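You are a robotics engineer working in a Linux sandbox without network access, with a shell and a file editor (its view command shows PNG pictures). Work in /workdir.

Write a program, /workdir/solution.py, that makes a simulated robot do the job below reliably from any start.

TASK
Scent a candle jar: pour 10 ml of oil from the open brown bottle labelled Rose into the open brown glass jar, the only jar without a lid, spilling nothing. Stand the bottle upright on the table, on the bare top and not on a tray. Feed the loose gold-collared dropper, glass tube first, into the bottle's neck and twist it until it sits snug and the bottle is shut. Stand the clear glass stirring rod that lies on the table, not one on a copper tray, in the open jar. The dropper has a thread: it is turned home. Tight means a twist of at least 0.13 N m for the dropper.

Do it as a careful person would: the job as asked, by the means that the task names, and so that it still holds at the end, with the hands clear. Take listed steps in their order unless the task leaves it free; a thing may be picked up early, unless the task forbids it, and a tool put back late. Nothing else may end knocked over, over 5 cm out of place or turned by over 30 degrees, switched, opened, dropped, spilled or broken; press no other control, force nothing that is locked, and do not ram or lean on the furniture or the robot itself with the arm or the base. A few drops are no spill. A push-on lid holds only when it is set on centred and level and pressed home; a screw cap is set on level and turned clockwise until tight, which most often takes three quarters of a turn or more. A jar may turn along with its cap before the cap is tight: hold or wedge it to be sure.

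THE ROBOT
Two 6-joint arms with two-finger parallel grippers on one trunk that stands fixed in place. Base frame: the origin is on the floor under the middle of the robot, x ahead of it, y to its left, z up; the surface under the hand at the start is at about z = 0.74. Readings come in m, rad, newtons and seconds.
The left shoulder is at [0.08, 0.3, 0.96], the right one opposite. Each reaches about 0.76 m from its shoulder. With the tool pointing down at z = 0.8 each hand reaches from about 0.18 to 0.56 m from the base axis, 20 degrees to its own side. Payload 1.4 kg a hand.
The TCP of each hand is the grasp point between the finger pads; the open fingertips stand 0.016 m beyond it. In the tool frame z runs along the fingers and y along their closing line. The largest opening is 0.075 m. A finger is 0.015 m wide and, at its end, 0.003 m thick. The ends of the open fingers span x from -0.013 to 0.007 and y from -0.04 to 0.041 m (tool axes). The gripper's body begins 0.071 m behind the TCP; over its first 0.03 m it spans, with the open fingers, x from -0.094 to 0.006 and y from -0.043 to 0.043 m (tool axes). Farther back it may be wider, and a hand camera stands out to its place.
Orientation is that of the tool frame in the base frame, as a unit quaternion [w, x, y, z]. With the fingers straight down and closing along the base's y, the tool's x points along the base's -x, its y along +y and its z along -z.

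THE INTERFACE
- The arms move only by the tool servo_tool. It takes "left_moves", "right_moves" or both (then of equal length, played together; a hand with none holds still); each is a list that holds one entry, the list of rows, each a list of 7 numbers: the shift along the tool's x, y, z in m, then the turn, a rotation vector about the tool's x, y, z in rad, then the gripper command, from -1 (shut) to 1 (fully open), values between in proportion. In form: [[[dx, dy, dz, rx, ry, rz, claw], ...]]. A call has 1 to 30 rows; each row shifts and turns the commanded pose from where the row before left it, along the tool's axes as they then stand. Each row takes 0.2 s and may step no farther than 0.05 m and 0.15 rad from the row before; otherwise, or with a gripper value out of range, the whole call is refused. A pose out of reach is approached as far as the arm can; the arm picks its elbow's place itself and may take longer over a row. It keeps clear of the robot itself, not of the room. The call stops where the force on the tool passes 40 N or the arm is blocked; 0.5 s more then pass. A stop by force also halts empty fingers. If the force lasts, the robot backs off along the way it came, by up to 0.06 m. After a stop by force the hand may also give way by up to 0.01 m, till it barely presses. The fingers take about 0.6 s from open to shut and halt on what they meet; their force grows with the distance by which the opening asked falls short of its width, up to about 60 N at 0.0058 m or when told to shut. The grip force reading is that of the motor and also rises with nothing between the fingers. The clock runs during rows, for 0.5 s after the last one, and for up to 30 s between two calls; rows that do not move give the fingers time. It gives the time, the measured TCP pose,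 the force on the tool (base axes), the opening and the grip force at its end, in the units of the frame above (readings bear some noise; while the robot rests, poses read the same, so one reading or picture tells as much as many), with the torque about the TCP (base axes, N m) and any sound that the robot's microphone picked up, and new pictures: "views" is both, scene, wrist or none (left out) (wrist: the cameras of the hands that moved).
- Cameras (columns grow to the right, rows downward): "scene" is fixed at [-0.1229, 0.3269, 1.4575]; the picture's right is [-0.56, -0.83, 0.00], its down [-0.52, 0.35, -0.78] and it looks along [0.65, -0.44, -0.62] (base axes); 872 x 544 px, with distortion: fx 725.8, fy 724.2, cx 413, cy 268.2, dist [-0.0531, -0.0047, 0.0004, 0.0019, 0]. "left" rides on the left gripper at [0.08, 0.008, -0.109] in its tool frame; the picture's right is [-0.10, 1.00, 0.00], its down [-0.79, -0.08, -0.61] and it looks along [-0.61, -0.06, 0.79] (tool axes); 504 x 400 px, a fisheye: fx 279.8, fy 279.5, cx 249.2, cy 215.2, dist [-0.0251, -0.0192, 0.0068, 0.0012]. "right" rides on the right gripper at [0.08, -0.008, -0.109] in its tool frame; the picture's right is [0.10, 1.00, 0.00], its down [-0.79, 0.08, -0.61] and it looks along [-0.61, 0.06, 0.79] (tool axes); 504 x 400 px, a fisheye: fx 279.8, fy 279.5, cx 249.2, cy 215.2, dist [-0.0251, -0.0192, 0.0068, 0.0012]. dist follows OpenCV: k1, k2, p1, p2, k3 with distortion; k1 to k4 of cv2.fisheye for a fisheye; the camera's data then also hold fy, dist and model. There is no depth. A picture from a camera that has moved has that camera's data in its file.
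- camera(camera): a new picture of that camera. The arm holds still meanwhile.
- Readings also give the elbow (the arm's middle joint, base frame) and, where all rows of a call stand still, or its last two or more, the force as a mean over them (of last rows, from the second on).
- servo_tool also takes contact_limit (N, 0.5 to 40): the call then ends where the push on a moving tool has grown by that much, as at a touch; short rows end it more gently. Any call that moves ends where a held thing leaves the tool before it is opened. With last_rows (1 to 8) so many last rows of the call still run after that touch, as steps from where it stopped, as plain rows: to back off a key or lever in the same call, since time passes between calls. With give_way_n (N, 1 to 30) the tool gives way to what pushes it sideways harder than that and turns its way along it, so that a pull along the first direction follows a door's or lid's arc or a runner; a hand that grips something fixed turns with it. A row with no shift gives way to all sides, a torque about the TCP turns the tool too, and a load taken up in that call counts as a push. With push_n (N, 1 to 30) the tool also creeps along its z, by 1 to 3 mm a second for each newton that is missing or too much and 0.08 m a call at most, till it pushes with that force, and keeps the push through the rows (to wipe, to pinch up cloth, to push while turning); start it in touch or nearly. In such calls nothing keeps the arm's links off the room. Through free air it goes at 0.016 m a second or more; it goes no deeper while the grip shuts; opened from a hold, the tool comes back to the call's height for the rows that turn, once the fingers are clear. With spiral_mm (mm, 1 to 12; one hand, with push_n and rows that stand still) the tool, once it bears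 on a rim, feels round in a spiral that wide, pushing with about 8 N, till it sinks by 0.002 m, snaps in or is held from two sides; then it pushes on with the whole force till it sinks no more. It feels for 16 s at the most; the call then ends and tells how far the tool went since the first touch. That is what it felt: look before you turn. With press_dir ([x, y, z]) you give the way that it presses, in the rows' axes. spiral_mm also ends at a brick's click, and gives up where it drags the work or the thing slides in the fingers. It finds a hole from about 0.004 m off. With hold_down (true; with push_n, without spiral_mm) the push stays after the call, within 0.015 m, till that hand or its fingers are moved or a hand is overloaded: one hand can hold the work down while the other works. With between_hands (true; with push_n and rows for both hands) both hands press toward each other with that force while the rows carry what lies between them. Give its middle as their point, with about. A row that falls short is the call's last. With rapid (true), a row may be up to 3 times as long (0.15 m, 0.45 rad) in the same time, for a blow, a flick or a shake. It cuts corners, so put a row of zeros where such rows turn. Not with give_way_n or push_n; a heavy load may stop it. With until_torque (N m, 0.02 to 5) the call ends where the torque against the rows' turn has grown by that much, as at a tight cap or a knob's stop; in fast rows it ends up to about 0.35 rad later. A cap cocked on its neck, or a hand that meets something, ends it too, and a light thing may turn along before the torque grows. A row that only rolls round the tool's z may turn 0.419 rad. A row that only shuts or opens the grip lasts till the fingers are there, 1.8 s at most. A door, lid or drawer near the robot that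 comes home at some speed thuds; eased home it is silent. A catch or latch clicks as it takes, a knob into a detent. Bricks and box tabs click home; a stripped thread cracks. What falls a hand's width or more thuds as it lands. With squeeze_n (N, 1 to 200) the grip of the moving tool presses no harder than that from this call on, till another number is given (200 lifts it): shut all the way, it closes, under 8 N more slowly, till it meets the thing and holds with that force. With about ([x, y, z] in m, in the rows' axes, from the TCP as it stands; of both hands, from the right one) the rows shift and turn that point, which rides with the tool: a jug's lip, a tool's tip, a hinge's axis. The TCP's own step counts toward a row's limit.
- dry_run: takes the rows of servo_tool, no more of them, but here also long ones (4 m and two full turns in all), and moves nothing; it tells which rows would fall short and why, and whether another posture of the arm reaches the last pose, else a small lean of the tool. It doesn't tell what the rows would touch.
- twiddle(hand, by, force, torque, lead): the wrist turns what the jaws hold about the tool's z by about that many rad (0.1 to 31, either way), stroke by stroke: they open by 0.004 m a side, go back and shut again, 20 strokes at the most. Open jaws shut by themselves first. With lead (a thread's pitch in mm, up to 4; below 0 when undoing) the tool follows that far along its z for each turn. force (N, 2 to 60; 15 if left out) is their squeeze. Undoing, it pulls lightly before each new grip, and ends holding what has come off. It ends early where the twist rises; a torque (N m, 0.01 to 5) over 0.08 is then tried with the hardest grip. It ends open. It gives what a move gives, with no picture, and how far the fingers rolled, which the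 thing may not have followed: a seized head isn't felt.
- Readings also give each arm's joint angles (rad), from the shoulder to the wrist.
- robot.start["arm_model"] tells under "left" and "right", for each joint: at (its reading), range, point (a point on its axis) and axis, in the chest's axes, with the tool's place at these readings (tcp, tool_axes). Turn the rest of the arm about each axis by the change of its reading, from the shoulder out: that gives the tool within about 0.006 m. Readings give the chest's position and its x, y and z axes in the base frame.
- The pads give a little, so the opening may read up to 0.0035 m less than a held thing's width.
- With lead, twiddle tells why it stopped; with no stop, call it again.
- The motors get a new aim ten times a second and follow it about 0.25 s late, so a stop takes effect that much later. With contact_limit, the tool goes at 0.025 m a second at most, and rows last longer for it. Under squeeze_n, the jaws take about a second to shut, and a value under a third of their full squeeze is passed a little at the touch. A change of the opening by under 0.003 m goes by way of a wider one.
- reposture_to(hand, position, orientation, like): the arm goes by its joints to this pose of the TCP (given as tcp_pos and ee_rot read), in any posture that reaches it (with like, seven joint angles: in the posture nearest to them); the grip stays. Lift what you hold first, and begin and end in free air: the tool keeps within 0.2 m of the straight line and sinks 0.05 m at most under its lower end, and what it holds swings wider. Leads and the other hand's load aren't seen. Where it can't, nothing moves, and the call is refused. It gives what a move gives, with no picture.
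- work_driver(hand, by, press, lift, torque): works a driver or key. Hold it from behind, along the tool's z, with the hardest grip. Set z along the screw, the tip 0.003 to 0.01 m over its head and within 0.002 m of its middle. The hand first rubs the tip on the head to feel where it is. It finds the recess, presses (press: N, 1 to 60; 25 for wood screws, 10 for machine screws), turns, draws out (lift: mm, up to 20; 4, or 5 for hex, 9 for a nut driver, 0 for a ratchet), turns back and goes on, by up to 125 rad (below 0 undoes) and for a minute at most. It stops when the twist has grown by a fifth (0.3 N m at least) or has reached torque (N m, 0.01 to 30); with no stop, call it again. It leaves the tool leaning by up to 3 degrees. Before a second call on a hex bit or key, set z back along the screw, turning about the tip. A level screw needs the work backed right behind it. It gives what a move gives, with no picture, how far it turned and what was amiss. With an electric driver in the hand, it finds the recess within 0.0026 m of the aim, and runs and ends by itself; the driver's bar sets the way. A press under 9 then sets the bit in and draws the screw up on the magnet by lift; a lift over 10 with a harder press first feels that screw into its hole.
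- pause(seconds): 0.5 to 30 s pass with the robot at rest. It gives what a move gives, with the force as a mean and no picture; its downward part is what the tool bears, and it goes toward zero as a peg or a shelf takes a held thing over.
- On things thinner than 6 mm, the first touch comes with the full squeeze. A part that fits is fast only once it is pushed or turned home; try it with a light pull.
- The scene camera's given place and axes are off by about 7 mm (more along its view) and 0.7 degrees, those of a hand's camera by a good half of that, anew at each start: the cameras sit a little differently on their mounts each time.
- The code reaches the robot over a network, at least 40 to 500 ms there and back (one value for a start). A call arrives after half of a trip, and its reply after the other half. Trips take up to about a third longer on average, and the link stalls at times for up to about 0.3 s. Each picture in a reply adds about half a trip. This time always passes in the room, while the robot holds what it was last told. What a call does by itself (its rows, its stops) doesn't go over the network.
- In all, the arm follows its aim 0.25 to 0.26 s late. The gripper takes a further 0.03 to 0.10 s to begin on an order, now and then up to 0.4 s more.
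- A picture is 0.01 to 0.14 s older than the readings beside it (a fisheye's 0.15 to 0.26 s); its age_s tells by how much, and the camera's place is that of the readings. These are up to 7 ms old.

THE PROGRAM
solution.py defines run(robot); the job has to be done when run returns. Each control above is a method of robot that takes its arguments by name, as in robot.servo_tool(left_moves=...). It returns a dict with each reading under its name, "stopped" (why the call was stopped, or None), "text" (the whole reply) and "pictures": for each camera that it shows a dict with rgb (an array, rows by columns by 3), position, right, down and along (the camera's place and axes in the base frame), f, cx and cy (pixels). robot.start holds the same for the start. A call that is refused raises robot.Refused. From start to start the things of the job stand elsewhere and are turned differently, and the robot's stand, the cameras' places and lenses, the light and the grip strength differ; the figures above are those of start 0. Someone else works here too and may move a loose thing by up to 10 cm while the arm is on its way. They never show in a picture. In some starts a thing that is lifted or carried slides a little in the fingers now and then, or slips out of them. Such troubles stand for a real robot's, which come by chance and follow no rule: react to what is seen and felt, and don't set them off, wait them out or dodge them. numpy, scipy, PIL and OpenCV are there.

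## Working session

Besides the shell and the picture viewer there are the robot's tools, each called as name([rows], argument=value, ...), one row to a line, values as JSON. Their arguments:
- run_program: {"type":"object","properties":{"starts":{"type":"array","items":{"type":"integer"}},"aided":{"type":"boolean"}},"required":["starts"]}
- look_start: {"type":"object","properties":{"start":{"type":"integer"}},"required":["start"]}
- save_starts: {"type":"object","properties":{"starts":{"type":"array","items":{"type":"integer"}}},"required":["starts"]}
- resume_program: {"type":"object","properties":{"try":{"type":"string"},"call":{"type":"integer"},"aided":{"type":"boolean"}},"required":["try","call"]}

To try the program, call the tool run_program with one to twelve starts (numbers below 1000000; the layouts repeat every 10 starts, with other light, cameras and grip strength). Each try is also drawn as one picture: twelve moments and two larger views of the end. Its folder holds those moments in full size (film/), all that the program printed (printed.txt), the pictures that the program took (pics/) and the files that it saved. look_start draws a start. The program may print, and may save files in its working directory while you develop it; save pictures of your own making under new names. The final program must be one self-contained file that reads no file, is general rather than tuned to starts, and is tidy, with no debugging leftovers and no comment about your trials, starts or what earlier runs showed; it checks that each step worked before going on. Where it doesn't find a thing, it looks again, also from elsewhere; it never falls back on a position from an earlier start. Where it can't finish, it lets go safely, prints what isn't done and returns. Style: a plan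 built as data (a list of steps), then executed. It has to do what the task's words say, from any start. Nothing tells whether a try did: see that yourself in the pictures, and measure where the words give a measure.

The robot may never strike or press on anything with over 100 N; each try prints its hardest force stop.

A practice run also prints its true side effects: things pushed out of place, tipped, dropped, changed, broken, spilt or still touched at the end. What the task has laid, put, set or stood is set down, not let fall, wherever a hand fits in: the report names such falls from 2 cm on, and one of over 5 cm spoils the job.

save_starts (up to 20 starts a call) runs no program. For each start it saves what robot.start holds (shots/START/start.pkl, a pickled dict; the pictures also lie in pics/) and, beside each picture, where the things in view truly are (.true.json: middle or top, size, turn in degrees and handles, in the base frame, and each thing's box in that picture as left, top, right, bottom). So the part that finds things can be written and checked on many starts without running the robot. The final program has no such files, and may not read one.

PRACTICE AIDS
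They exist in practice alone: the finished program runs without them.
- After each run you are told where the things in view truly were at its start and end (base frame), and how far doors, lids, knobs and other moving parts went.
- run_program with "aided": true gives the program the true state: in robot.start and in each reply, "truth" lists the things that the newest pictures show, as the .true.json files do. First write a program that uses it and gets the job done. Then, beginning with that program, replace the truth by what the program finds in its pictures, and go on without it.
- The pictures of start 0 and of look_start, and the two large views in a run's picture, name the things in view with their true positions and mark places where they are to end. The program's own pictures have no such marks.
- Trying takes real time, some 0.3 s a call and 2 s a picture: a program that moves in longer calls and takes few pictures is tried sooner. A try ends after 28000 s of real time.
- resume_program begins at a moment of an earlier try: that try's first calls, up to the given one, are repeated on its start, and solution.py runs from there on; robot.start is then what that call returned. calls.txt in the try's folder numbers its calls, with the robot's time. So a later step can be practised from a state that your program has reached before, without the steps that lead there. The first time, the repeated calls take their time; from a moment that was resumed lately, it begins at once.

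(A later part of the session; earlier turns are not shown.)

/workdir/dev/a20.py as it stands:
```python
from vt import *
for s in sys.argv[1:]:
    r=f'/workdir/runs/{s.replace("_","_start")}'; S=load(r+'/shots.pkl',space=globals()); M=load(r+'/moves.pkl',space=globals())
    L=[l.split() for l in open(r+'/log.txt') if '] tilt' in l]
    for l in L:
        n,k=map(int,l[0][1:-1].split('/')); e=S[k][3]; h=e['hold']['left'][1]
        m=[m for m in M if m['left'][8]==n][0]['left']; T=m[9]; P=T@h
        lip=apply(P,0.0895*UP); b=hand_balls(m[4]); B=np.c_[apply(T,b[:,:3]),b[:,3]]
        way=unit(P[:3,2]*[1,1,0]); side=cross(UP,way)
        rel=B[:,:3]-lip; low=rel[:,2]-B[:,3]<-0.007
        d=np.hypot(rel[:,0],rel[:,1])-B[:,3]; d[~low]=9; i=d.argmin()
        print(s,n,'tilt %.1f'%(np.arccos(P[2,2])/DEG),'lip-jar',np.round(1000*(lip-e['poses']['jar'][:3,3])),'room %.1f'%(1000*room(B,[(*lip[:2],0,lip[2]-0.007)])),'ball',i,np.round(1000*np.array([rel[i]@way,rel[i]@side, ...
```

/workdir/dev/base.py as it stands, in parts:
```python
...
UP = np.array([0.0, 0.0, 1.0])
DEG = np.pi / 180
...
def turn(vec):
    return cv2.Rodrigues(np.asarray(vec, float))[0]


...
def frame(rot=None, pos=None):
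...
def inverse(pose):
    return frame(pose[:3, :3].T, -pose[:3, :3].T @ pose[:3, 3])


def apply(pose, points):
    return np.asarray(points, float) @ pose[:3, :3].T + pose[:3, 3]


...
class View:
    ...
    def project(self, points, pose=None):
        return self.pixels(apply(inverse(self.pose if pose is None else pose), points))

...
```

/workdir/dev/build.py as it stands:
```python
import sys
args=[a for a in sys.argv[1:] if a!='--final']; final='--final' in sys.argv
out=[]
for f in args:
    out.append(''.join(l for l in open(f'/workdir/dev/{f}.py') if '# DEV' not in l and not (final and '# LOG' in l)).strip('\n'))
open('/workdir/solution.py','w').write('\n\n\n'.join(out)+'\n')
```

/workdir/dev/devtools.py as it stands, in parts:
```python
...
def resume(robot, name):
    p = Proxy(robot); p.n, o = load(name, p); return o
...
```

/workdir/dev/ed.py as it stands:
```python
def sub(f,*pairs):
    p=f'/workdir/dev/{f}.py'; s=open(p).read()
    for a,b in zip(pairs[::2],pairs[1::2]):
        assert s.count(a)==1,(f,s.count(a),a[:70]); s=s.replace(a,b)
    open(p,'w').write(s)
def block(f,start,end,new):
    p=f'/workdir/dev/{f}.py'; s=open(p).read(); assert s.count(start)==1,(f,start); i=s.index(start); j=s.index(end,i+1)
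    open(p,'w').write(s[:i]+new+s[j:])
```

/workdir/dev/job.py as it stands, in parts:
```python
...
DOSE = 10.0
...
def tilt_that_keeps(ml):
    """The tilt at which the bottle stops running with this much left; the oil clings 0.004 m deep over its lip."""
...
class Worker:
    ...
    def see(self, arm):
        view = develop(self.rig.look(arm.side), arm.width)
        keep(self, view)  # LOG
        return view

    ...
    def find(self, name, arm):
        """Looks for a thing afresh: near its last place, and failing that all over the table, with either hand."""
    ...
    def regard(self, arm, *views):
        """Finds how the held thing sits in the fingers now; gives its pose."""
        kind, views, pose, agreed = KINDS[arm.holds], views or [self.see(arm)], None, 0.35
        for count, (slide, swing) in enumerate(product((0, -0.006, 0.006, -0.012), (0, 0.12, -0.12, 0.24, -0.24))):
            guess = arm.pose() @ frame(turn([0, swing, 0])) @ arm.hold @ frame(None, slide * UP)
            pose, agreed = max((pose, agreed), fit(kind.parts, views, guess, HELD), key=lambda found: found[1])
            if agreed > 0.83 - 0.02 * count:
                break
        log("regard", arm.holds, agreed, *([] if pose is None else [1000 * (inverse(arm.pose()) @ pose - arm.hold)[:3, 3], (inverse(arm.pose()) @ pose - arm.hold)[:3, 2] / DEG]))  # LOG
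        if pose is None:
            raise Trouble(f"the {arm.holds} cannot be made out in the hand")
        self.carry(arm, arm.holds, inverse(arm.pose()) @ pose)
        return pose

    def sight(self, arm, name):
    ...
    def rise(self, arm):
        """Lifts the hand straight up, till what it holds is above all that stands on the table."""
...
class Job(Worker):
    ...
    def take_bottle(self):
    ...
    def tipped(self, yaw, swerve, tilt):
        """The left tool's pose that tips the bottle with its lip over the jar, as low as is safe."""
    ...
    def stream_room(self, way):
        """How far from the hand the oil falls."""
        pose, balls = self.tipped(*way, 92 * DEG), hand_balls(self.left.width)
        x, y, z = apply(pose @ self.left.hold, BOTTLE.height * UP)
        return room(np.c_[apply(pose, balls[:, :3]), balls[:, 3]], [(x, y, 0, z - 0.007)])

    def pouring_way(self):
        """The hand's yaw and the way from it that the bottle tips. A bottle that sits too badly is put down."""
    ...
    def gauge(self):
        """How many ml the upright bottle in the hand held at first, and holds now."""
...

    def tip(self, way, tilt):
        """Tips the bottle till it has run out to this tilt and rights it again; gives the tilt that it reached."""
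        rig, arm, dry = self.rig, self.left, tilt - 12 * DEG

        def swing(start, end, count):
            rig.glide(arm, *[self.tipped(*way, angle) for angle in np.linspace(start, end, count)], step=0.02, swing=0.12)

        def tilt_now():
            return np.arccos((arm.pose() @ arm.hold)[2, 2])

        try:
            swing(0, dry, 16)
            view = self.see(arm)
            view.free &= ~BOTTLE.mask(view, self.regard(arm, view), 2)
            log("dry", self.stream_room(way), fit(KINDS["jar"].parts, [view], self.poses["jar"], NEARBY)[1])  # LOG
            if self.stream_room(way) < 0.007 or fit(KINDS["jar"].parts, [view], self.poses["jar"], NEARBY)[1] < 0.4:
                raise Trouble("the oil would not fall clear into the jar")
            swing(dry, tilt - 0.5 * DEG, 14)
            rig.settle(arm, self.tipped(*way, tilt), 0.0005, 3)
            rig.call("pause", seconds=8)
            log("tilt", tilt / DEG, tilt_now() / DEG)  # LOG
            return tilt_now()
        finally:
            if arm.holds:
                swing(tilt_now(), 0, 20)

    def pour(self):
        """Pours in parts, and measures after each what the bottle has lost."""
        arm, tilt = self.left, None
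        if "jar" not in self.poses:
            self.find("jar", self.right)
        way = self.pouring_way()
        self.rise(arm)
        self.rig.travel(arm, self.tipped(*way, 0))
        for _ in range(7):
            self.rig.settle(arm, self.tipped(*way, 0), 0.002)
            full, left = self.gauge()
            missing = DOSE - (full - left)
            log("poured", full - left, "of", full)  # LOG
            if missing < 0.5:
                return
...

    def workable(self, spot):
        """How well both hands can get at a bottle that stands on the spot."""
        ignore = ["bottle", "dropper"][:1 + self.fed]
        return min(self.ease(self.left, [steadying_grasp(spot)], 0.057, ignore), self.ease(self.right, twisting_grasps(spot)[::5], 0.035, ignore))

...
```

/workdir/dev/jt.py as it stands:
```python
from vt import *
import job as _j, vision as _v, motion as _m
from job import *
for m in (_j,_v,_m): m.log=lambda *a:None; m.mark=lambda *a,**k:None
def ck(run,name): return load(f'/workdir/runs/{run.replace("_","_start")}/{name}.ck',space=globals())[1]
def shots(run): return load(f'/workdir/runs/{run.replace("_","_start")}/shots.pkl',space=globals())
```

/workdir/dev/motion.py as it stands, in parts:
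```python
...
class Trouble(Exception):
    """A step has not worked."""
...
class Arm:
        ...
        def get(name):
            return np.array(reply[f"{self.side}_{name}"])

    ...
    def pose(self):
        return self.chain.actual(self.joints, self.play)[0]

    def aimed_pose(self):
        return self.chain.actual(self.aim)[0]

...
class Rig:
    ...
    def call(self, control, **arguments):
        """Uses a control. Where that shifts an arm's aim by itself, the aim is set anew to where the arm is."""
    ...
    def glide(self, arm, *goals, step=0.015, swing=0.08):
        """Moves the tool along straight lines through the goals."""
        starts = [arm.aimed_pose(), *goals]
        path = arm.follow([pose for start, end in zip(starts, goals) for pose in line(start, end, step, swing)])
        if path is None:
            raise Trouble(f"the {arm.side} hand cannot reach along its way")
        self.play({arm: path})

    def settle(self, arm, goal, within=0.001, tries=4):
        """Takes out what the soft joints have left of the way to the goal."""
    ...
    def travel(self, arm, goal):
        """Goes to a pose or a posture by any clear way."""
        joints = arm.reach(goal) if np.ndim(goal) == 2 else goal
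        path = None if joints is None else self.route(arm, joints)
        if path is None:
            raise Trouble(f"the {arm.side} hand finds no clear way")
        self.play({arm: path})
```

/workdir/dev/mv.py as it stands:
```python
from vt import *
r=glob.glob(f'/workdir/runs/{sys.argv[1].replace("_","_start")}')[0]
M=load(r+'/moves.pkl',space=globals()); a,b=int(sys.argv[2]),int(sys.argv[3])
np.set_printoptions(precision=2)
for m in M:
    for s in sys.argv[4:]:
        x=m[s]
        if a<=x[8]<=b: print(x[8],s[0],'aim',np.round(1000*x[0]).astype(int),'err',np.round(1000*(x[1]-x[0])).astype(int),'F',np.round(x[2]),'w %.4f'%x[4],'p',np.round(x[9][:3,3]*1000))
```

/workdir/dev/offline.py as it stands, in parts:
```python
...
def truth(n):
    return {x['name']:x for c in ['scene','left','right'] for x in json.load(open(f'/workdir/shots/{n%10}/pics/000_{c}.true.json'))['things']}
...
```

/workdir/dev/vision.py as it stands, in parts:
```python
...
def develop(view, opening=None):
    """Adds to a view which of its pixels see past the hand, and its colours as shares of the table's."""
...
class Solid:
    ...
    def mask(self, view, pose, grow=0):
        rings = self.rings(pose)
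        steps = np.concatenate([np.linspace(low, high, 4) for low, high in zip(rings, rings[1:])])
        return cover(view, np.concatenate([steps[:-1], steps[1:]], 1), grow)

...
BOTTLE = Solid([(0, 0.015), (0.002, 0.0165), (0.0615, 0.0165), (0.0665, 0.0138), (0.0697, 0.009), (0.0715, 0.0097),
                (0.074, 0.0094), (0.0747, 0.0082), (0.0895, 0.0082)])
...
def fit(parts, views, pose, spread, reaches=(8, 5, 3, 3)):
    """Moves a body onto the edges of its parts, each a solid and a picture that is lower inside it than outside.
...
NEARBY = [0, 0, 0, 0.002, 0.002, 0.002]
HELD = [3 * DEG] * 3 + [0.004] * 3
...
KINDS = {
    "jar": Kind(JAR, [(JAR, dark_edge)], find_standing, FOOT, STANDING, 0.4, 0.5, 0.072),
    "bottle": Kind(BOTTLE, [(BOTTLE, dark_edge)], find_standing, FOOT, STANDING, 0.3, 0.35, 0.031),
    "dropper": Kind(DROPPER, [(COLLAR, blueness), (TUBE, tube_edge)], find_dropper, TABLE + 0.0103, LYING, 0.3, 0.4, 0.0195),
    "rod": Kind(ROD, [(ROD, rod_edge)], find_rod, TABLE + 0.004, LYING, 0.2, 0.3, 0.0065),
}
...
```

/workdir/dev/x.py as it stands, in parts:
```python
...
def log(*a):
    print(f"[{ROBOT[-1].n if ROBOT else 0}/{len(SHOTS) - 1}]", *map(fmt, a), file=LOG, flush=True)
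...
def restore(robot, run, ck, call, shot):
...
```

```bash
cd /workdir/dev; export OMP_NUM_THREADS=1; grep "gauge\|tilt" ../runs/039_start11/log.txt | tr '\n' ' '; python3 a20.py 039_11
```

```text
[118/0] tilt 96.5 [124/1] gauge [10.9 10.9] [132/2] tilt 99 [138/3] gauge [10.9  9.4] 039_11 118 tilt 97.1 lip-jar [ -1.   3. 122.] room 13.7 ball 18 [  6. -25.  -3.  12.] lip in tool [-29.  -0. -24.] down in tool [-0.71 -0.34  0.62]
039_11 132 tilt 100.2 lip-jar [ -2.  -0. 119.] room 13.5 ball 18 [  5. -25.  -2.  12.] lip in tool [-31.  -1. -23.] down in tool [-0.74 -0.34  0.58]
```

```bash
cd /workdir/dev; cat > e10.py <<'E'
def main(robot):
    J = resume(robot, "/workdir/runs/024_start16/take_bottle.ck"); rig, arm = J.rig, J.left
    way = J.pouring_way(); J.rise(arm); rig.travel(arm, J.tipped(*way, 0))
    rig.settle(arm, J.tipped(*way, 0), 0.002); log("gauge", J.gauge())
    def swing(a, b, n): rig.glide(arm, *[J.tipped(*way, t) for t in np.linspace(a, b, n)], step=0.02, swing=0.12)
    for t in np.array([102]) * DEG:
        swing(0, 80 * DEG, 16); J.regard(arm); swing(80 * DEG, t, 14)
        rig.call("pause", seconds=2); log("tilt", t / DEG)
        swing(t, 0, 20); rig.settle(arm, J.tipped(*way, 0), 0.002); log("gauge", J.gauge())
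E
python3 build.py base survey motion vision job devtools x e10
```

```text
(no output)
```

resume_program(try="024_start16", call=67)

```text
start 16: the program ran to its end; ended at 157 s after 18 calls; force stops 0; side effects: drop rose is still touched; picture: runs/040_start16/film.png
truly, at the start (base frame, m): dropper bottle middle [0.465, 0.13, 0.787], turned -90.0 degrees; candle jar middle [0.548, 0.095, 0.785], turned -50.0 degrees; white table top [0.53, 0.0, 0.74], turned -90.0 degrees; glass stirring rod middle [0.271, -0.198, 0.744], turned 156.0 degrees; scent wheel chart middle [0.468, 0.358, 0.74], its own corners [[0.531, 0.421, 0.74], [0.405, 0.421, 0.74], [0.405, 0.295, 0.74], [0.531, 0.295, 0.74]], 100% lying open; scent wheel chart middle [0.475, -0.367, 0.74], its own corners [[0.413, -0.303, 0.74], [0.411, -0.429, 0.741], [0.537, -0.431, 0.74], [0.539, -0.305, 0.74]], 100% lying open; fragrance sheet middle [0.539, -0.231, 0.74], its own corners [[0.645, -0.287, 0.74], [0.644, -0.173, 0.74], [0.432, -0.175, 0.74], [0.433, -0.289, 0.74]], 100% lying open; pen middle [0.545, -0.448, 0.744], turned -4.0 degrees; fragrance sheet middle [0.51, 0.489, 0.74], its own corners [[0.617, 0.434, 0.74], [0.615, 0.548, 0.74], [0.403, 0.545, 0.74], [0.405, 0.431, 0.741]], 100% lying open; pen middle [0.553, -0.484, 0.744], turned 1.0 degrees; dropper middle [0.354, 0.06, 0.751], turned -90.0 degrees; copper tray middle [0.533, 0.095, 0.747], turned -89.0 degrees; instruction card middle [0.54, -0.09, 0.74], turned -91.0 degrees; pen middle [0.561, -0.52, 0.744], turned 6.0 degrees; wooden wick holder middle [0.529, 0.051, 0.743], turned 1.0 degrees; hold button middle [0.447, -0.004, 0.758], slid to -0.0 (shut 0.0, open 0.001)
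truly, at the end (base frame, m): dropper bottle middle [0.55, 0.105, 0.921], turned -96.0 degrees; candle jar middle [0.548, 0.095, 0.785], turned -50.0 degrees; white table top [0.53, 0.0, 0.74], turned -90.0 degrees; glass stirring rod middle [0.271, -0.198, 0.744], turned 156.0 degrees; copper tray middle [0.533, 0.095, 0.747], turned -89.0 degrees; round-headed scent strip middle [0.594, 0.078, 0.751], turned 43.0 degrees; round-headed scent strip middle [0.595, 0.079, 0.75], turned 46.0 degrees; round-headed scent strip middle [0.596, 0.075, 0.75], turned 41.0 degrees; wooden wick holder middle [0.529, 0.051, 0.743], turned 1.0 degrees; probe thermometer middle [0.532, 0.004, 0.749], turned 2.0 degrees; unit button middle [0.447, 0.006, 0.758], slid to -0.0 (shut 0.0, open 0.001); hold button middle [0.447, -0.004, 0.758], slid to -0.0 (shut 0.0, open 0.001); power button middle [0.437, 0.001, 0.758], slid to -0.0 (shut 0.0, open 0.001); instruction card middle [0.54, -0.09, 0.74], turned -91.0 degrees; scent wheel chart middle [0.475, -0.367, 0.74], its own corners [[0.413, -0.303, 0.74], [0.411, -0.429, 0.741], [0.537, -0.431, 0.74], [0.539, -0.305, 0.74]], 100% lying open; plastic beaker middle [0.78, 0.12, 0.773], turned -90.0 degrees
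truly, parts that move: hold button slides from 0 (shut) to 1 (open) mm: -0 at the start, -0 to -0 on the way, -0 at the end; unit button slides from 0 (shut) to 1 (open) mm: -0 at the start, -0 to -0 on the way, -0 at the end; power button slides from 0 (shut) to 1 (open) mm: -0 at the start, -0 to -0 on the way, -0 at the end
```

```bash
cd /workdir/dev; export OMP_NUM_THREADS=1; grep "gauge\|tilt" ../runs/040_start16/log.txt | tr '\n' ' '; python3 a20.py 040_16
```

```text
[73/0] gauge [21.2 21.2] [78/1] tilt 102 [85/2] gauge [21.2  4.8] 040_16 78 tilt 100.7 lip-jar [  1.   3. 131.] room 13.7 ball 18 [ -4. -25.  -7.  12.] lip in tool [-38.  -0. -25.] down in tool [-0.59 -0.63  0.51]
```

```bash
cd /workdir/dev; cat > e10.py <<'E'
def main(robot):
    J = restore(robot, "024_start11", "take_bottle", 113, 13); rig, arm = J.rig, J.left
    way, t = (-0.8989, -0.6981), 104 * DEG
    def swing(a, b, n): rig.glide(arm, *[J.tipped(*way, t) for t in np.linspace(a, b, n)], step=0.02, swing=0.12)
    swing(84 * DEG, t, 8); rig.call("pause", seconds=1); log("tilt", t / DEG)
    swing(t, 0, 20); rig.settle(arm, J.tipped(*way, 0), 0.002); log("gauge", J.gauge()); rig.call("pause", seconds=20)
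E
python3 build.py base survey motion vision job devtools x e10
```

```text
(no output)
```

resume_program(try="024_start11", call=113)

```text
start 11: the program ran to its end; ended at 252 s after 9 calls; force stops 0; side effects: drop rose is still touched; picture: runs/041_start11/film.png
truly, at the start (base frame, m): dropper bottle middle [0.466, 0.192, 0.787], turned -90.0 degrees; candle jar middle [0.548, 0.195, 0.785], turned -50.0 degrees; white table top [0.53, 0.1, 0.74], turned -90.0 degrees; glass stirring rod middle [0.379, -0.063, 0.744], turned -123.0 degrees; scent wheel chart middle [0.475, -0.267, 0.74], its own corners [[0.413, -0.203, 0.74], [0.411, -0.329, 0.741], [0.537, -0.331, 0.74], [0.539, -0.205, 0.74]], 100% lying open; pen middle [0.545, -0.348, 0.744], turned -4.0 degrees; dropper middle [0.354, 0.16, 0.751], turned -90.0 degrees; pen middle [0.553, -0.384, 0.744], turned 1.0 degrees; copper tray middle [0.533, 0.195, 0.747], turned -89.0 degrees; scent wheel chart middle [0.468, 0.458, 0.74], its own corners [[0.531, 0.521, 0.74], [0.405, 0.521, 0.74], [0.405, 0.395, 0.74], [0.531, 0.395, 0.74]], 100% lying open; unit button middle [0.447, 0.106, 0.758], slid to -0.0 (shut 0.0, open 0.001); pen middle [0.561, -0.42, 0.744], turned 6.0 degrees; power button middle [0.437, 0.101, 0.758], slid to -0.0 (shut 0.0, open 0.001); wooden wick holder middle [0.529, 0.151, 0.743], turned 1.0 degrees; hold button middle [0.447, 0.096, 0.758], slid to -0.0 (shut 0.0, open 0.001); probe thermometer middle [0.532, 0.104, 0.749], turned 2.0 degrees
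truly, at the end (base frame, m): dropper bottle middle [0.549, 0.205, 0.919], turned -88.0 degrees; candle jar middle [0.548, 0.195, 0.785], turned -50.0 degrees; white table top [0.53, 0.1, 0.74], turned -90.0 degrees; glass stirring rod middle [0.379, -0.063, 0.744], turned -123.0 degrees; copper tray middle [0.533, 0.195, 0.747], turned -89.0 degrees; round-headed scent strip middle [0.594, 0.178, 0.751], turned 43.0 degrees; round-headed scent strip middle [0.595, 0.179, 0.75], turned 46.0 degrees; round-headed scent strip middle [0.595, 0.175, 0.75], turned 41.0 degrees; wooden wick holder middle [0.529, 0.151, 0.743], turned 1.0 degrees; probe thermometer middle [0.532, 0.104, 0.749], turned 2.0 degrees; unit button middle [0.447, 0.106, 0.758], slid to -0.0 (shut 0.0, open 0.001); hold button middle [0.447, 0.096, 0.758], slid to -0.0 (shut 0.0, open 0.001); power button middle [0.437, 0.101, 0.758], slid to -0.0 (shut 0.0, open 0.001); instruction card middle [0.54, 0.01, 0.74], turned -91.0 degrees; dropper middle [0.354, 0.16, 0.751], turned -90.0 degrees; plastic beaker middle [0.78, 0.22, 0.773], turned -90.0 degrees
truly, parts that move: unit button slides from 0 (shut) to 1 (open) mm: -0 at the start, -0 to -0 on the way, -0 at the end; power button slides from 0 (shut) to 1 (open) mm: -0 at the start, -0 to -0 on the way, -0 at the end; hold button slides from 0 (shut) to 1 (open) mm: -0 at the start, -0 to -0 on the way, -0 at the end
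```

```bash
cd /workdir/dev; export OMP_NUM_THREADS=1; grep "gauge\|tilt" ../runs/041_start11/log.txt | tr '\n' ' '
```

```text
[115/-1] tilt 104 [121/0] gauge [4.1 4.1] 
```

```bash
cd /workdir/dev; cat >> x.py <<'E'
def pulses(J, way, tilts, dwell=2):
    rig, arm = J.rig, J.left
    def swing(angles, lead=np.eye(4)): rig.glide(arm, *[J.tipped(*way, t) @ lead for t in angles], step=0.02, swing=0.12)
    for t in np.array(tilts) * DEG:
        dry = 78 * DEG
        swing(np.linspace(0, dry, 16)); p = J.regard(arm)
        up = np.linspace(dry, t, 7)[1:]
        log("peak", t / DEG, np.arccos(p[2, 2]) / DEG, rig.robot.truth.get("dropper bottle", {}).get("tilt"))
        swing([*up, *[t] * (dwell - 1), *up[::-1], *np.linspace(dry, 0, 14)], inverse(arm.pose()) @ arm.aimed_pose())
        swing([0]); rig.settle(arm, J.tipped(*way, 0), 0.002); log("gauge", "%.2f" % J.gauge()[1])
E
cat > e10.py <<'E'
def main(robot):
    J = restore(robot, "024_start11", "take_bottle", 110, 12)
    pulses(J, (-0.8989, -0.6981), [96, 97.5, 99, 100.5, 102, 104])
E
python3 build.py base survey motion vision job devtools x e10
```

```text
(no output)
```

resume_program(try="024_start11", call=110, aided=true)

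```text
start 11: the program ran to its end; ended at 319 s after 58 calls; force stops 0; side effects: drop rose is still touched; picture: runs/042_start11/film.png
truly, at the start (base frame, m): dropper bottle middle [0.466, 0.192, 0.787], turned -90.0 degrees; candle jar middle [0.548, 0.195, 0.785], turned -50.0 degrees; white table top [0.53, 0.1, 0.74], turned -90.0 degrees; glass stirring rod middle [0.379, -0.063, 0.744], turned -123.0 degrees; scent wheel chart middle [0.475, -0.267, 0.74], its own corners [[0.413, -0.203, 0.74], [0.411, -0.329, 0.741], [0.537, -0.331, 0.74], [0.539, -0.205, 0.74]], 100% lying open; pen middle [0.545, -0.348, 0.744], turned -4.0 degrees; dropper middle [0.354, 0.16, 0.751], turned -90.0 degrees; pen middle [0.553, -0.384, 0.744], turned 1.0 degrees; copper tray middle [0.533, 0.195, 0.747], turned -89.0 degrees; scent wheel chart middle [0.468, 0.458, 0.74], its own corners [[0.531, 0.521, 0.74], [0.405, 0.521, 0.74], [0.405, 0.395, 0.74], [0.531, 0.395, 0.74]], 100% lying open; unit button middle [0.447, 0.106, 0.758], slid to -0.0 (shut 0.0, open 0.001); pen middle [0.561, -0.42, 0.744], turned 6.0 degrees; power button middle [0.437, 0.101, 0.758], slid to -0.0 (shut 0.0, open 0.001); wooden wick holder middle [0.529, 0.151, 0.743], turned 1.0 degrees; hold button middle [0.447, 0.096, 0.758], slid to -0.0 (shut 0.0, open 0.001); probe thermometer middle [0.532, 0.104, 0.749], turned 2.0 degrees
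truly, at the end (base frame, m): dropper bottle middle [0.548, 0.204, 0.917], turned -89.0 degrees; candle jar middle [0.548, 0.195, 0.785], turned -50.0 degrees; white table top [0.53, 0.1, 0.74], turned -90.0 degrees; glass stirring rod middle [0.379, -0.063, 0.744], turned -123.0 degrees; copper tray middle [0.533, 0.195, 0.747], turned -89.0 degrees; round-headed scent strip middle [0.594, 0.178, 0.751], turned 43.0 degrees; round-headed scent strip middle [0.595, 0.179, 0.75], turned 46.0 degrees; round-headed scent strip middle [0.595, 0.175, 0.75], turned 41.0 degrees; wooden wick holder middle [0.529, 0.151, 0.743], turned 1.0 degrees; probe thermometer middle [0.532, 0.104, 0.749], turned 2.0 degrees; unit button middle [0.447, 0.106, 0.758], slid to -0.0 (shut 0.0, open 0.001); hold button middle [0.447, 0.096, 0.758], slid to -0.0 (shut 0.0, open 0.001); power button middle [0.437, 0.101, 0.758], slid to -0.0 (shut 0.0, open 0.001); instruction card middle [0.54, 0.01, 0.74], turned -91.0 degrees; dropper middle [0.354, 0.16, 0.751], turned -90.0 degrees; plastic beaker middle [0.78, 0.22, 0.773], turned -90.0 degrees
truly, parts that move: unit button slides from 0 (shut) to 1 (open) mm: -0 at the start, -0 to -0 on the way, -0 at the end; power button slides from 0 (shut) to 1 (open) mm: -0 at the start, -0 to -0 on the way, -0 at the end; hold button slides from 0 (shut) to 1 (open) mm: -0 at the start, -0 to -0 on the way, -0 at the end
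```

```bash
cd /workdir/dev; grep "gauge\|peak" ../runs/042_start11/log.txt | cut -d' ' -f2- | tr '\n' ' '
```

```text
peak 96 78.81 75 gauge 11.19 peak 97.5 76.8 75 gauge 9.75 peak 99 76.38 74 gauge 8.56 peak 100.5 77.22 76 gauge 6.76 peak 102 77.07 75 gauge 5.80 peak 104 79.01 79 gauge 4.73 
```

```bash
cd /workdir/dev; export OMP_NUM_THREADS=1; cat > a22.py <<'E'
from jt import *
pitch=lambda h: np.arctan2(-h[2,2],-h[0,2])/DEG
for run in sys.argv[1:]:
    S=shots(run); out={'log':[], 'free':[], 'tight':[]}; first=None
    for k,(tag,v,t,e) in enumerate(S[:-1]):
        h=e['hold']['left']
        if h[0]!='bottle' or v.side!='left': continue
        tl=np.arccos((h[2]@h[1])[2,2])/DEG
        if tag!='level' and tl<40: continue
        develop(v,e['width']); h1=S[k+1][3]['hold']['left'][1]
        p=h[2]@h1
        for _ in range(3): p,ag=fit(KINDS['bottle'].parts,[v],p,HELD,(3,2))
        c='u' if tl<40 else 'd'
        out['log'].append(c+'%.1f'%pitch(h1)); out['free'].append(c+'%.1f'%pitch(inverse(h[2])@p))
        out['tight'].append('%5.1f'%v.project(apply(p,0.045*UP))[1])
    for k in out: print(run,'%5s'%k,' '.join(out[k]))
E
python3 a22.py 024_10 024_12 024_13 024_16 024_11 031_16 027_16 042_11 023_2
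```

```text
024_10   log u36.1 d35.8 u35.8 d33.9 u35.1 d35.5 u35.7
024_10  free u36.0 d35.9 u35.8 d35.6 u35.7 d35.7 u35.7
024_10 tight 217.9 217.5 217.9 217.6 217.9 217.6 217.9
024_12   log u35.6 d35.1 u35.6 d35.1 u35.8
024_12  free u35.5 d34.9 u35.6 d34.9 u36.1
024_12 tight 207.1 207.0 207.0 207.0 206.9
024_13   log u35.2 d35.8 u35.9 d35.8 u36.0 d38.2 u38.7
024_13  free u34.8 d35.9 u35.7 d35.7 u35.9 d39.3 u38.8
024_13 tight 209.3 209.0 209.0 209.0 209.1 206.7 206.9
024_16   log u35.4 d35.2 u35.6 d33.3 u34.9 d35.3 u35.5
024_16  free u35.4 d35.2 u35.5 d35.2 u35.1 d35.8 u35.6
024_16 tight 212.7 212.6 212.7 212.6 205.8 205.6 205.6
024_11   log u37.5 d37.1 u39.6 d40.4 u41.9 d39.0 u41.1 d41.0 u42.4
024_11  free u38.1 d36.9 u40.8 d40.9 u42.6 d40.9 u42.5 d41.0 u43.2
024_11 tight 199.9 199.9 193.8 192.3 192.2 192.3 192.2 192.3 192.1
031_16   log u35.7 d35.4 u35.7 d35.2 u35.5 d35.5 u35.6 d35.2 u35.6 d35.3 u35.6 d35.4 u35.8 d35.5 u38.0 d37.8 u38.7 d37.9 u38.8 d38.1
031_16  free u35.2 d35.3 u35.7 d35.1 u35.4 d35.4 u35.5 d35.1 u35.5 d35.2 u35.8 d35.5 u35.6 d35.3 u38.9 d37.6 u38.8 d37.8 u39.0 d37.8
031_16 tight 212.8 212.6 212.8 212.8 212.9 212.7 212.9 212.7 212.9 212.8 209.3 209.3 209.4 209.3 203.8 203.7 203.9 203.7 203.8 203.7
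027_16   log u35.4 u38.0 u34.8 u33.5 u31.5
027_16  free u35.3 u34.8 u33.4 u32.6 u30.5
027_16 tight 212.8 212.8 209.2 209.3 209.8
042_11   log d38.2 u41.5 d41.1 u42.4 d42.6 u44.3 d43.5 u45.3 d44.8 u45.8 d42.9
042_11  free d40.6 u43.4 d41.1 u43.0 d42.8 u45.3 d43.4 u46.5 d44.2 u46.4 d41.4
042_11 tight 192.5 192.1 192.3 192.1 191.9 191.6 191.5 193.4 193.7 193.4 189.9
023_2   log u36.2 d35.2 u35.9 d35.5 u37.6 d39.7 u43.2 d43.3 u44.6 d43.5 u44.6
023_2  free u36.0 d34.7 u36.1 d35.3 u38.3 d40.9 u44.9 d43.3 u45.1 d43.1 u45.2
023_2 tight 204.4 204.5 204.4 204.7 200.8 199.2 198.2 198.4 198.1 198.4 198.1
```

```bash
cd /workdir/dev; export OMP_NUM_THREADS=1; cp job.py job_v4.py; python3 - <<'E'
from ed import *
block('job.py','    def tip(self, way, tilt):','    def workable(self, spot):','''    def tip(self, way, tilt):
        """Tips the bottle this far and rights it at once, since a trickle would run down its outside."""
        arm, dry = self.left, tilt - 16 * DEG

        def swing(*angles):
            lead = inverse(arm.pose()) @ arm.aimed_pose()
            self.rig.glide(arm, *[self.tipped(*way, angle) @ lead for angle in angles], step=0.02, swing=0.12)

        try:
            swing(*np.linspace(0, dry, 16))
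            view = self.see(arm)
            view.free &= ~BOTTLE.mask(view, self.regard(arm, view), 2)
            log("dry", self.stream_room(way), fit(KINDS["jar"].parts, [view], self.poses["jar"], NEARBY)[1], np.arccos((arm.pose() @ arm.hold)[2, 2]) / DEG, self.rig.robot.truth.get("dropper bottle", {}).get("tilt"))  # LOG
            if self.stream_room(way) < 0.007 or fit(KINDS["jar"].parts, [view], self.poses["jar"], NEARBY)[1] < 0.4:
                raise Trouble("the oil would not fall clear into the jar")
            swing(*np.linspace(dry, tilt, 7)[1:], *np.linspace(tilt, dry, 7))
            log("tilt", 0, tilt / DEG)  # LOG
        finally:
            if arm.holds:
                swing(*np.linspace(np.arccos((arm.pose() @ arm.hold)[2, 2]), 0, 16))

    def pour(self):
        """Pours in parts, and measures after each what the bottle has lost."""
        arm, tilt = self.left, None
        if "jar" not in self.poses:
            self.find("jar", self.right)
        way = self.pouring_way()
        self.rise(arm)
        self.rig.travel(arm, self.tipped(*way, 0))
        for _ in range(10):
            self.rig.settle(arm, self.tipped(*way, 0), 0.002)
            full, left = self.gauge()
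            missing = DOSE - (full - left)
            log("poured", full - left, "of", full)  # LOG
            if missing < 0.5:
                return
            bias = 0.0 if tilt is None else np.clip(tilt - tilt_that_keeps(left), -2 * DEG, 8 * DEG)
            tilt = tilt_that_keeps(left - (0.6 if tilt is None else 0.8) * missing) + bias
            self.tip(way, tilt)
        raise Trouble("the oil does not run")

''')
sub('job.py','''product((0, -0.006, 0.006, -0.012), (0, 0.12, -0.12, 0.24, -0.24))):
            guess = arm.pose() @ frame(turn([0, swing, 0])) @ arm.hold @ frame(None, slide * UP)
            pose, agreed = max((pose, agreed), fit(kind.parts, views, guess, HELD), key=lambda found: found[1])
            if agreed > 0.83 - 0.02 * count:
                break
''','''product((0, 0.12, -0.12, 0.24, -0.24), (0, -0.006, 0.006, -0.012, -0.018, -0.024))):
            guess = arm.pose() @ frame(turn([0, swing, 0])) @ arm.hold @ frame(None, slide * UP)
            pose, agreed = max((pose, agreed), fit(kind.parts, views, guess, HELD), key=lambda found: found[1])
            if agreed > 0.83 - 0.015 * count:
                break
''','for count, (slide, swing) in','for count, (swing, slide) in','''cannot be made out in the hand")
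''','''cannot be made out in the hand")
        for _ in range(3):
            pose = fit(kind.parts, views, pose, HELD, (3, 2))[0]
''')
E
grep -n "def tip" -B2 -A2 job.py | head; python3 mv.py 024_11 228 240 right; python3 mv.py 024_11 228 237 left; grep -v "  guess" ../runs/024_start15/log.txt | sed -n '/CHECKPOINT steady/,/twists/p' | cut -c1-200 | head -40
```

```text
377-        self.regard(arm)
378-
379:    def tipped(self, yaw, swerve, tilt):
380-        """The left tool's pose that tips the bottle with its lip over the jar, as low as is safe."""
381-        hold, way, raised = self.left.hold, heading(yaw + swerve), max(np.cos(tilt), 0)
--
420-        return np.pi * BORE ** 2 * (np.array([self.levels[0], level]) - 0.0015) * 1e6
421-
422:    def tip(self, way, tilt):
423-        """Tips the bottle till it has run out to this tilt and rights it again; gives the tilt that it reached."""
228 r aim [ 973  778 1815 -654 1335 -163] err [  1  81 -14 164  -5 -23] F [ 2.  3. -2.] w 0.0451 p [337. 184. 773.]
229 r aim [ 973  778 1815 -654 1335 -163] err [  0  81 -14 164  -6 -24] F [ 0.  2. -3.] w 0.0451 p [337. 184. 773.]
231 r aim [ 970  782 1807 -649 1331 -164] err [  4  78  -9 159  -1 -21] F [-1. -1. -2.] w 0.0350 p [338. 184. 774.]
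232 r aim [ 861 1125 1123 -106  700 -526] err [  8  74 -42 229  20 -11] F [-4. -1.  4.] w 0.0350 p [351. 229. 769.]
233 r aim [ 853 1085 1156 -146  684 -518] err [ 10 114 -82 273  12 -33] F [1. 3. 2.] w 0.0350 p [352. 229. 772.]
234 r aim [ 849 1085 1163 -146  687 -499] err [ 12 104 -66 246   7 -48] F [2. 5. 2.] w 0.0350 p [352. 228. 773.]
235 r aim [ 847 1085 1163 -146  691 -486] err [ 13 105 -67 245   2 -57] F [-1.  1.  2.] w 0.0350 p [353. 228. 773.]
236 r aim [ 845 1085 1163 -146  696 -486] err [  2 103 -61 227   1 -57] F [2. 2. 1.] w 0.0350 p [361. 226. 773.]
237 r aim [ 845 1085 1163 -146  696 -486] err [  2 104 -60 221   6 -52] F [-1.  0.  1.] w 0.0000 p [362. 226. 773.]
238 r aim [ 845 1085 1163 -146  696 -486] err [  2 104 -60 221   6 -52] F [-1. -0.  2.] w 0.0000 p [362. 226. 773.]
239 r aim [ 845 1085 1163 -146  696 -486] err [  2 104 -60 221   6 -52] F [-1.  0.  0.] w 0.0061 p [362. 226. 773.]
240 r aim [ 845 1085 1163 -146  696 -486] err [  2 104 -60 221   6 -52] F [-0.  0.  1.] w 0.0259 p [362. 226. 773.]
228 l aim [-237  895 1665 1027  992  848] err [-5  9  4 -5  3 -1] F [1. 2. 0.] w 0.0322 p [375. 260. 787.]
229 l aim [-237  895 1665 1027  992  848] err [-5  9  4 -6  3 -1] F [ 2.  1. -0.] w 0.0322 p [375. 260. 787.]
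231 l aim [-237  895 1665 1027  992  848] err [-5  9  4 -5  3 -1] F [ 1.  2. -0.] w 0.0322 p [375. 260. 787.]
232 l aim [-237  895 1665 1027  992  848] err [-5 10  3 -4  5 -1] F [ 2.  1. -0.] w 0.0322 p [375. 260. 787.]
233 l aim [-237  895 1665 1027  992  848] err [-4  7  5 -8  6  1] F [2. 2. 1.] w 0.0322 p [375. 260. 787.]
234 l aim [-237  895 1665 1027  992  848] err [-4  7  5 -8  6  1] F [1. 1. 1.] w 0.0322 p [375. 260. 787.]
235 l aim [-237  895 1665 1027  992  848] err [-4  7  5 -7  6  1] F [1. 1. 0.] w 0.0322 p [375. 260. 787.]
236 l aim [-237  895 1665 1027  992  848] err [-4  8  4 -6  6  0] F [ 0.  2. -0.] w 0.0322 p [375. 260. 788.]
237 l aim [-237  895 1665 1027  992  848] err [-4  8  4 -7  6  0] F [1. 1. 0.] w 0.0322 p [375. 260. 788.]
[202/25] CHECKPOINT steady_bottle
[208/25]    note ['the right tool went since the first touch: [0.0001, 0.0001, -0.0019]']
[209/25] felt 0.09463
[220/25]    note ['the right tool went since the first touch: [-0.0001, 0.0009, -0.0032]']
[221/25] felt 0.08224
[227/26] collar 0.085 [-0.532 -0.458 -0.393] TRUE [ 0.  1. 86.] 1 140 B 1 72
[227/26] CHECKPOINT seat
[229/26]    stopped stopped in row 9 (right hand): the force on the tool passed its limit at 40 N (the readings are from after the stop); the commanded pose is now the me
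[230/26] TROUBLE a move was stopped: stopped in row 9 (right hand): the force on the tool passed its limit at 40 N (the readings are from after the stop); the commanded pose is now the measured one
[243/28] locate jar [[-0.    -0.     1.   ] [ 0.541  0.086  0.741]] 0.7978
[243/28] locate bottle [[0.001 0.    1.   ] [0.392 0.218 0.741]] 0.7775
[243/28] collar 0.086 [ 0.109 -0.072 -0.313] TRUE [ 0.  0. 85.] 0 140 B 0 72
[243/28] collar 0.085 [-0.037 -0.016 -0.076] TRUE [ 0.  0. 85.] 0 140 B 0 72
[244/28] CHECKPOINT stand_bottle
[244/28] CHECKPOINT feed
[250/28] CHECKPOINT steady_bottle
[253/29] collar 0.0845 [-0.21  -0.423  0.61 ] TRUE [ 0.  0. 85.] 0 140 B 0 72
[253/29] CHECKPOINT seat
[309/29] twists [0.055 0.07  0.085 0.035 0.015 0.06  0.055 0.075 0.04  0.005 0.065 0.055 0.07  0.03  0.035 0.045 0.11  0.08  0.05  0.06  0.035 0.09  0.07  0.105 0.21  0.25  0.26  0.32 ] 403.2Traceback (most recent call last):
  File "<stdin>", line 2, in <module>
  File "/workdir/dev/ed.py", line 7, in block
    p=f'/workdir/dev/{f}.py'; s=open(p).read(); assert s.count(start)==1,(f,start); i=s.index(start); j=s.index(end,i+1)
                                ~~~~^^^
FileNotFoundError: [Errno 2] No such file or directory: '/workdir/dev/job.py.py'
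```

```bash
cd /workdir/dev; export OMP_NUM_THREADS=1; python3 mv.py 024_11 221 228 right; sed -n 222,226p ../runs/024_start11/calls.txt; python3 mv.py 024_15 207 210 right; python3 mv.py 024_15 219 231 right;  sed -n 219,223p ../runs/024_start15/calls.txt; echo 17; grep -v "  guess" ../runs/024_start17/log.txt | sed -n '/CHECKPOINT steady/,/twists/p' | cut -c1-160 | head -24; for r in 10 12 13 14 16 18 19; do n=$(grep felt ../runs/024_start$r/log.txt | head -1 | sed 's/\[\([0-9]*\).*/\1/'); echo $r $(sed -n "$((n-1)),$((n))p" ../runs/024_start$r/calls.txt); python3 mv.py 024_$r $((n-2)) $((n+3)) right | sed -n '1,3p;6p'; done
```

```text
221 r aim [1002  920 1553 -523 1386 -137] err [  1 -10 -13  19  -1   6] F [1. 2. 1.] w 0.0192 p [369. 255. 843.]
222 r aim [1002  920 1553 -522 1388 -139] err [  1  -9 -11  16   0   4] F [-2. -3.  3.] w 0.0192 p [370. 254. 843.]
223 r aim [1002  920 1553 -522 1388 -139] err [  12   98   92 -401   25   15] F [3. 2. 8.] w 0.0190 p [371. 256. 826.]
225 r aim [1013 1017 1645 -924 1413 -124] err [ 1  5  8 13  3  1] F [1. 1. 7.] w 0.0261 p [369. 253. 817.]
226 r aim [1013 1017 1645 -924 1413 -124] err [ 1  5  7 15  2 -3] F [2. 1. 6.] w 0.0451 p [369. 253. 816.]
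227 r aim [  994   883  1919 -1062  1393  -128] err [  5  17  -6  77 -13 -15] F [2. 5. 2.] w 0.0451 p [343. 207. 808.]
228 r aim [ 973  778 1815 -654 1335 -163] err [  1  81 -14 164  -5 -23] F [ 2.  3. -2.] w 0.0451 p [337. 184. 773.]
222 420.0 s servo_tool
223 439.1 s servo_tool
224 440.6 s servo_tool
225 442.0 s servo_tool
226 444.4 s servo_tool
207 r aim [ 962  832 1725 -730 1308  -94] err [ 4 -4 -3  3  2 -4] F [-1.  0.  1.] w 0.0193 p [391. 217. 843.]
208 r aim [ 962  832 1725 -730 1308  -94] err [   4  121   87 -461   -2    2] F [-0. -0.  8.] w 0.0192 p [393. 221. 837.]
210 r aim [ 965  817 1721 -711 1305  -96] err [ -5  49 -60  24 -22  -5] F [-2. -1.  6.] w 0.0192 p [394. 224. 837.]
219 r aim [ 969  787 1761 -762 1297  -82] err [ -6  53 -57  95   9 -13] F [1. 2. 4.] w 0.0192 p [389. 214. 831.]
220 r aim [ 969  787 1761 -762 1297  -82] err [ -21   99    5 -116  -44  -11] F [-1.  1.  9.] w 0.0192 p [389. 214. 826.]
222 r aim [ 948  886 1765 -878 1253  -93] err [-5 12 12 11 -7 -8] F [-1. -2.  8.] w 0.0256 p [387. 207. 812.]
223 r aim [ 948  886 1765 -878 1253  -93] err [ -6  28  25  87   4 -11] F [-1.  0.  6.] w 0.0449 p [380. 194. 783.]
224 r aim [ 910  737 2006 -965 1217 -105] err [ -8  60  15 186  26 -13] F [ 1.  5. -4.] w 0.0449 p [358. 133. 765.]
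225 r aim [ 922  698 1952 -797 1245 -111] err [-14  87  12 205  16 -13] F [-1. -3. -3.] w 0.0449 p [356. 126. 758.]
226 r aim [ 922  698 1952 -797 1245 -111] err [-14  87  11 205  16 -13] F [-0. -1. -3.] w 0.0449 p [356. 126. 758.]
228 r aim [ 921  689 1969 -806 1244 -112] err [-13  86  -7 223  18 -13] F [ 2.  1. -4.] w 0.0349 p [356. 126. 761.]
229 r aim [ 821 1010 1328 -240  628 -510] err [ 109 -117  458 -335  654  397] F [ 1.  1. -0.] w 0.0349 p [375. 164. 756.]
230 r aim [ 930  892 1786 -575 1282 -112] err [-1  0 -1  4  0 -1] F [0. 0. 1.] w 0.0349 p [375. 164. 756.]
231 r aim [ 930  892 1786 -575 1282 -112] err [-1  0 -1  4  0 -1] F [-0. -0. -0.] w 0.0349 p [375. 164. 756.]
219 433.7 s servo_tool
220 436.1 s servo_tool
221 437.7 s servo_tool
222 440.2 s servo_tool
223 441.8 s servo_tool
17
[190/25] CHECKPOINT steady_bottle
[192/25]    note ['the right tool went since the first touch: [0.0004, -0.0012, -0.0012]']
[193/25] felt 0.09627
[204/25]    stopped stopped in row 3 (right hand): the arm was blocked; the commanded pose is now the measured one
[204/25]    note ['the right tool went since the first touch: [-0.0022, -0.0058, 0.0025]']
[205/25] felt 0.1009
[215/25]    note ['the right tool went since the first touch: [-0.0001, -0.0014, -0.0005]']
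[216/25] felt 0.09682
[227/25]    stopped stopped in row 3 (right hand): the arm was blocked; the commanded pose is now the measured one
[227/25]    note ['the right tool went since the first touch: [-0.0018, -0.0049, 0.0027]']
[228/25] felt 0.09909
[239/25]    stopped stopped in row 3 (right hand): it sank and bears again, or is held from two sides; the commanded pose is now the measured one
[239/25]    note ['the right tool went since the first touch: [0.0011, -0.0064, -0.0113]']
[240/25] felt 0.08612
[243/25] TROUBLE the collar does not go over the bottle's neck
[256/27] locate jar [[-0.    -0.     1.   ] [ 0.552  0.096  0.742]] 0.7857
[256/27] locate bottle [[0.    0.    1.   ] [0.373 0.238 0.742]] 0.7341
[256/27] collar 0.0855 [ 0.088 -0.196 -0.47 ] TRUE [ 0.  0. 85.] 0 140 B 0 -73
[256/27] collar 0.085 [ 0.496  0.132 -0.22 ] TRUE [ 0.  0. 85.] 0 140 B 0 -73
[257/27] CHECKPOINT stand_bottle
[257/27] CHECKPOINT feed
[262/27] CHECKPOINT steady_bottle
[265/28] collar 0.0855 [-1.6  0.2 -1.9] TRUE [ 0. -1. 86.] 0 140 B 0 -74
[265/28] CHECKPOINT seat
10 242 453.0 s servo_tool 243 453.9 s reposture_to
241 r aim [ 981  859 1653 -589 1347  -96] err [  2 -13   0  21   3   5] F [-2. -2.  2.] w 0.0192 p [367. 237. 846.]
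242 r aim [ 981  859 1653 -589 1347  -96] err [  -1   60  103 -307   -4   16] F [-0.  0.  0.] w 0.0192 p [366. 235. 832.]
243 r aim [ 980  919 1756 -896 1343  -79] err [ 1 -1  0  2  2 -1] F [0. 0. 0.] w 0.0192 p [366. 234. 831.]
246 r aim [  954   778  2011 -1007  1317   -86] err [ 3 15 -5 10  6  5] F [ 2.  4. -3.] w 0.0451 p [348. 188. 833.]
12 205 380.3 s servo_tool 206 381.6 s servo_tool
204 r aim [ 997  970 1456 -427 1358  -45] err [ 1 -6 -7  9  6  6] F [-1. -1.  1.] w 0.0192 p [367. 276. 845.]
205 r aim [ 997  970 1456 -427 1358  -45] err [  -4   62  101 -325    2   13] F [ 0.  0. -0.] w 0.0192 p [367. 275. 830.]
207 r aim [ 993 1032 1557 -753 1360  -32] err [ 1 -1 -1  6  1 -1] F [-0. -0. -0.] w 0.0263 p [367. 274. 829.]
13 210 424.0 s servo_tool 211 425.7 s servo_tool
209 r aim [ 915  794 1846 -627 1322 -151] err [ 3 -6  6  0  5  0] F [-2. -1.  0.] w 0.0192 p [366. 193. 841.]
210 r aim [ 915  794 1846 -627 1322 -151] err [  -8  135   79 -426  -17   19] F [0. 1. 0.] w 0.0192 p [369. 193. 827.]
212 r aim [  907   929  1925 -1052  1306  -131] err [-1  0  1  0 -2  0] F [-0.  0. -1.] w 0.0261 p [369. 193. 826.]
14 201 367.8 s servo_tool 202 368.7 s reposture_to
200 r aim [ 974  782 1759 -679 1357  -61] err [ 1 -7 -3  1  4 -2] F [-1.  0.  1.] w 0.0192 p [367. 215. 844.]
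201 r aim [ 974  782 1759 -679 1357  -61] err [  -3   68   80 -291   -4   -5] F [ 1. -0.  1.] w 0.0192 p [367. 215. 831.]
202 r aim [ 971  850 1839 -970 1353  -66] err [ 0 -1  0  0  2  0] F [-1. -0. -0.] w 0.0192 p [368. 215. 831.]
205 r aim [  942   706  2082 -1066  1325   -74] err [ 2 16 -4  5  5  7] F [ 2.  3. -4.] w 0.0452 p [350. 169. 834.]
16 232 453.3 s servo_tool 233 455.1 s servo_tool
231 r aim [ 952  898 1589 -491 1329  -65] err [  1 -18  11   5   5  -1] F [-3. -4.  2.] w 0.0192 p [390. 235. 845.]
232 r aim [ 952  898 1589 -491 1329  -65] err [   3   69   94 -335    6   16] F [ 1. -0.  0.] w 0.0192 p [391. 239. 832.]
234 r aim [ 955  967 1682 -825 1335  -49] err [1 0 0 0 3 1] F [ 1. -0.  0.] w 0.0262 p [391. 239. 831.]
18 251 494.2 s servo_tool 252 495.1 s reposture_to
250 r aim [ 852  607 2201 -878 1168 -152] err [-4 -2 -4 11 -4  0] F [-1. -3.  1.] w 0.0191 p [349. 117. 842.]
251 r aim [ 852  607 2201 -878 1168 -152] err [  -4  157   63 -403  -15   20] F [1. 1. 1.] w 0.0193 p [348. 119. 829.]
252 r aim [  848   764  2263 -1281  1153  -132] err [ 0  0  1 -1  3 -1] F [-0. -1.  1.] w 0.0193 p [348. 119. 829.]
255 r aim [  781   670  2462 -1378  1088  -146] err [ 1 17 -7  5  4  9] F [ 2.  2. -3.] w 0.0454 p [331.  73. 829.]
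19 238 436.0 s servo_tool 239 436.8 s reposture_to
237 r aim [ 997  859 1644 -548 1387  -97] err [ -5 -13  -7  17  -4   1] F [ 0. -1.  2.] w 0.0191 p [375. 233. 845.]
238 r aim [ 997  859 1644 -548 1387  -97] err [ -11   65   54 -248  -19    0] F [-1.  0. -0.] w 0.0191 p [376. 237. 830.]
239 r aim [ 986  924 1698 -796 1368  -97] err [ 1 -1  0  1  1  0] F [-0.  0.  1.] w 0.0191 p [376. 237. 830.]
242 r aim [ 958  775 1957 -903 1341 -105] err [ 5 17 -5  5  6  6] F [ 4.  6. -5.] w 0.0452 p [357. 191. 832.]
```

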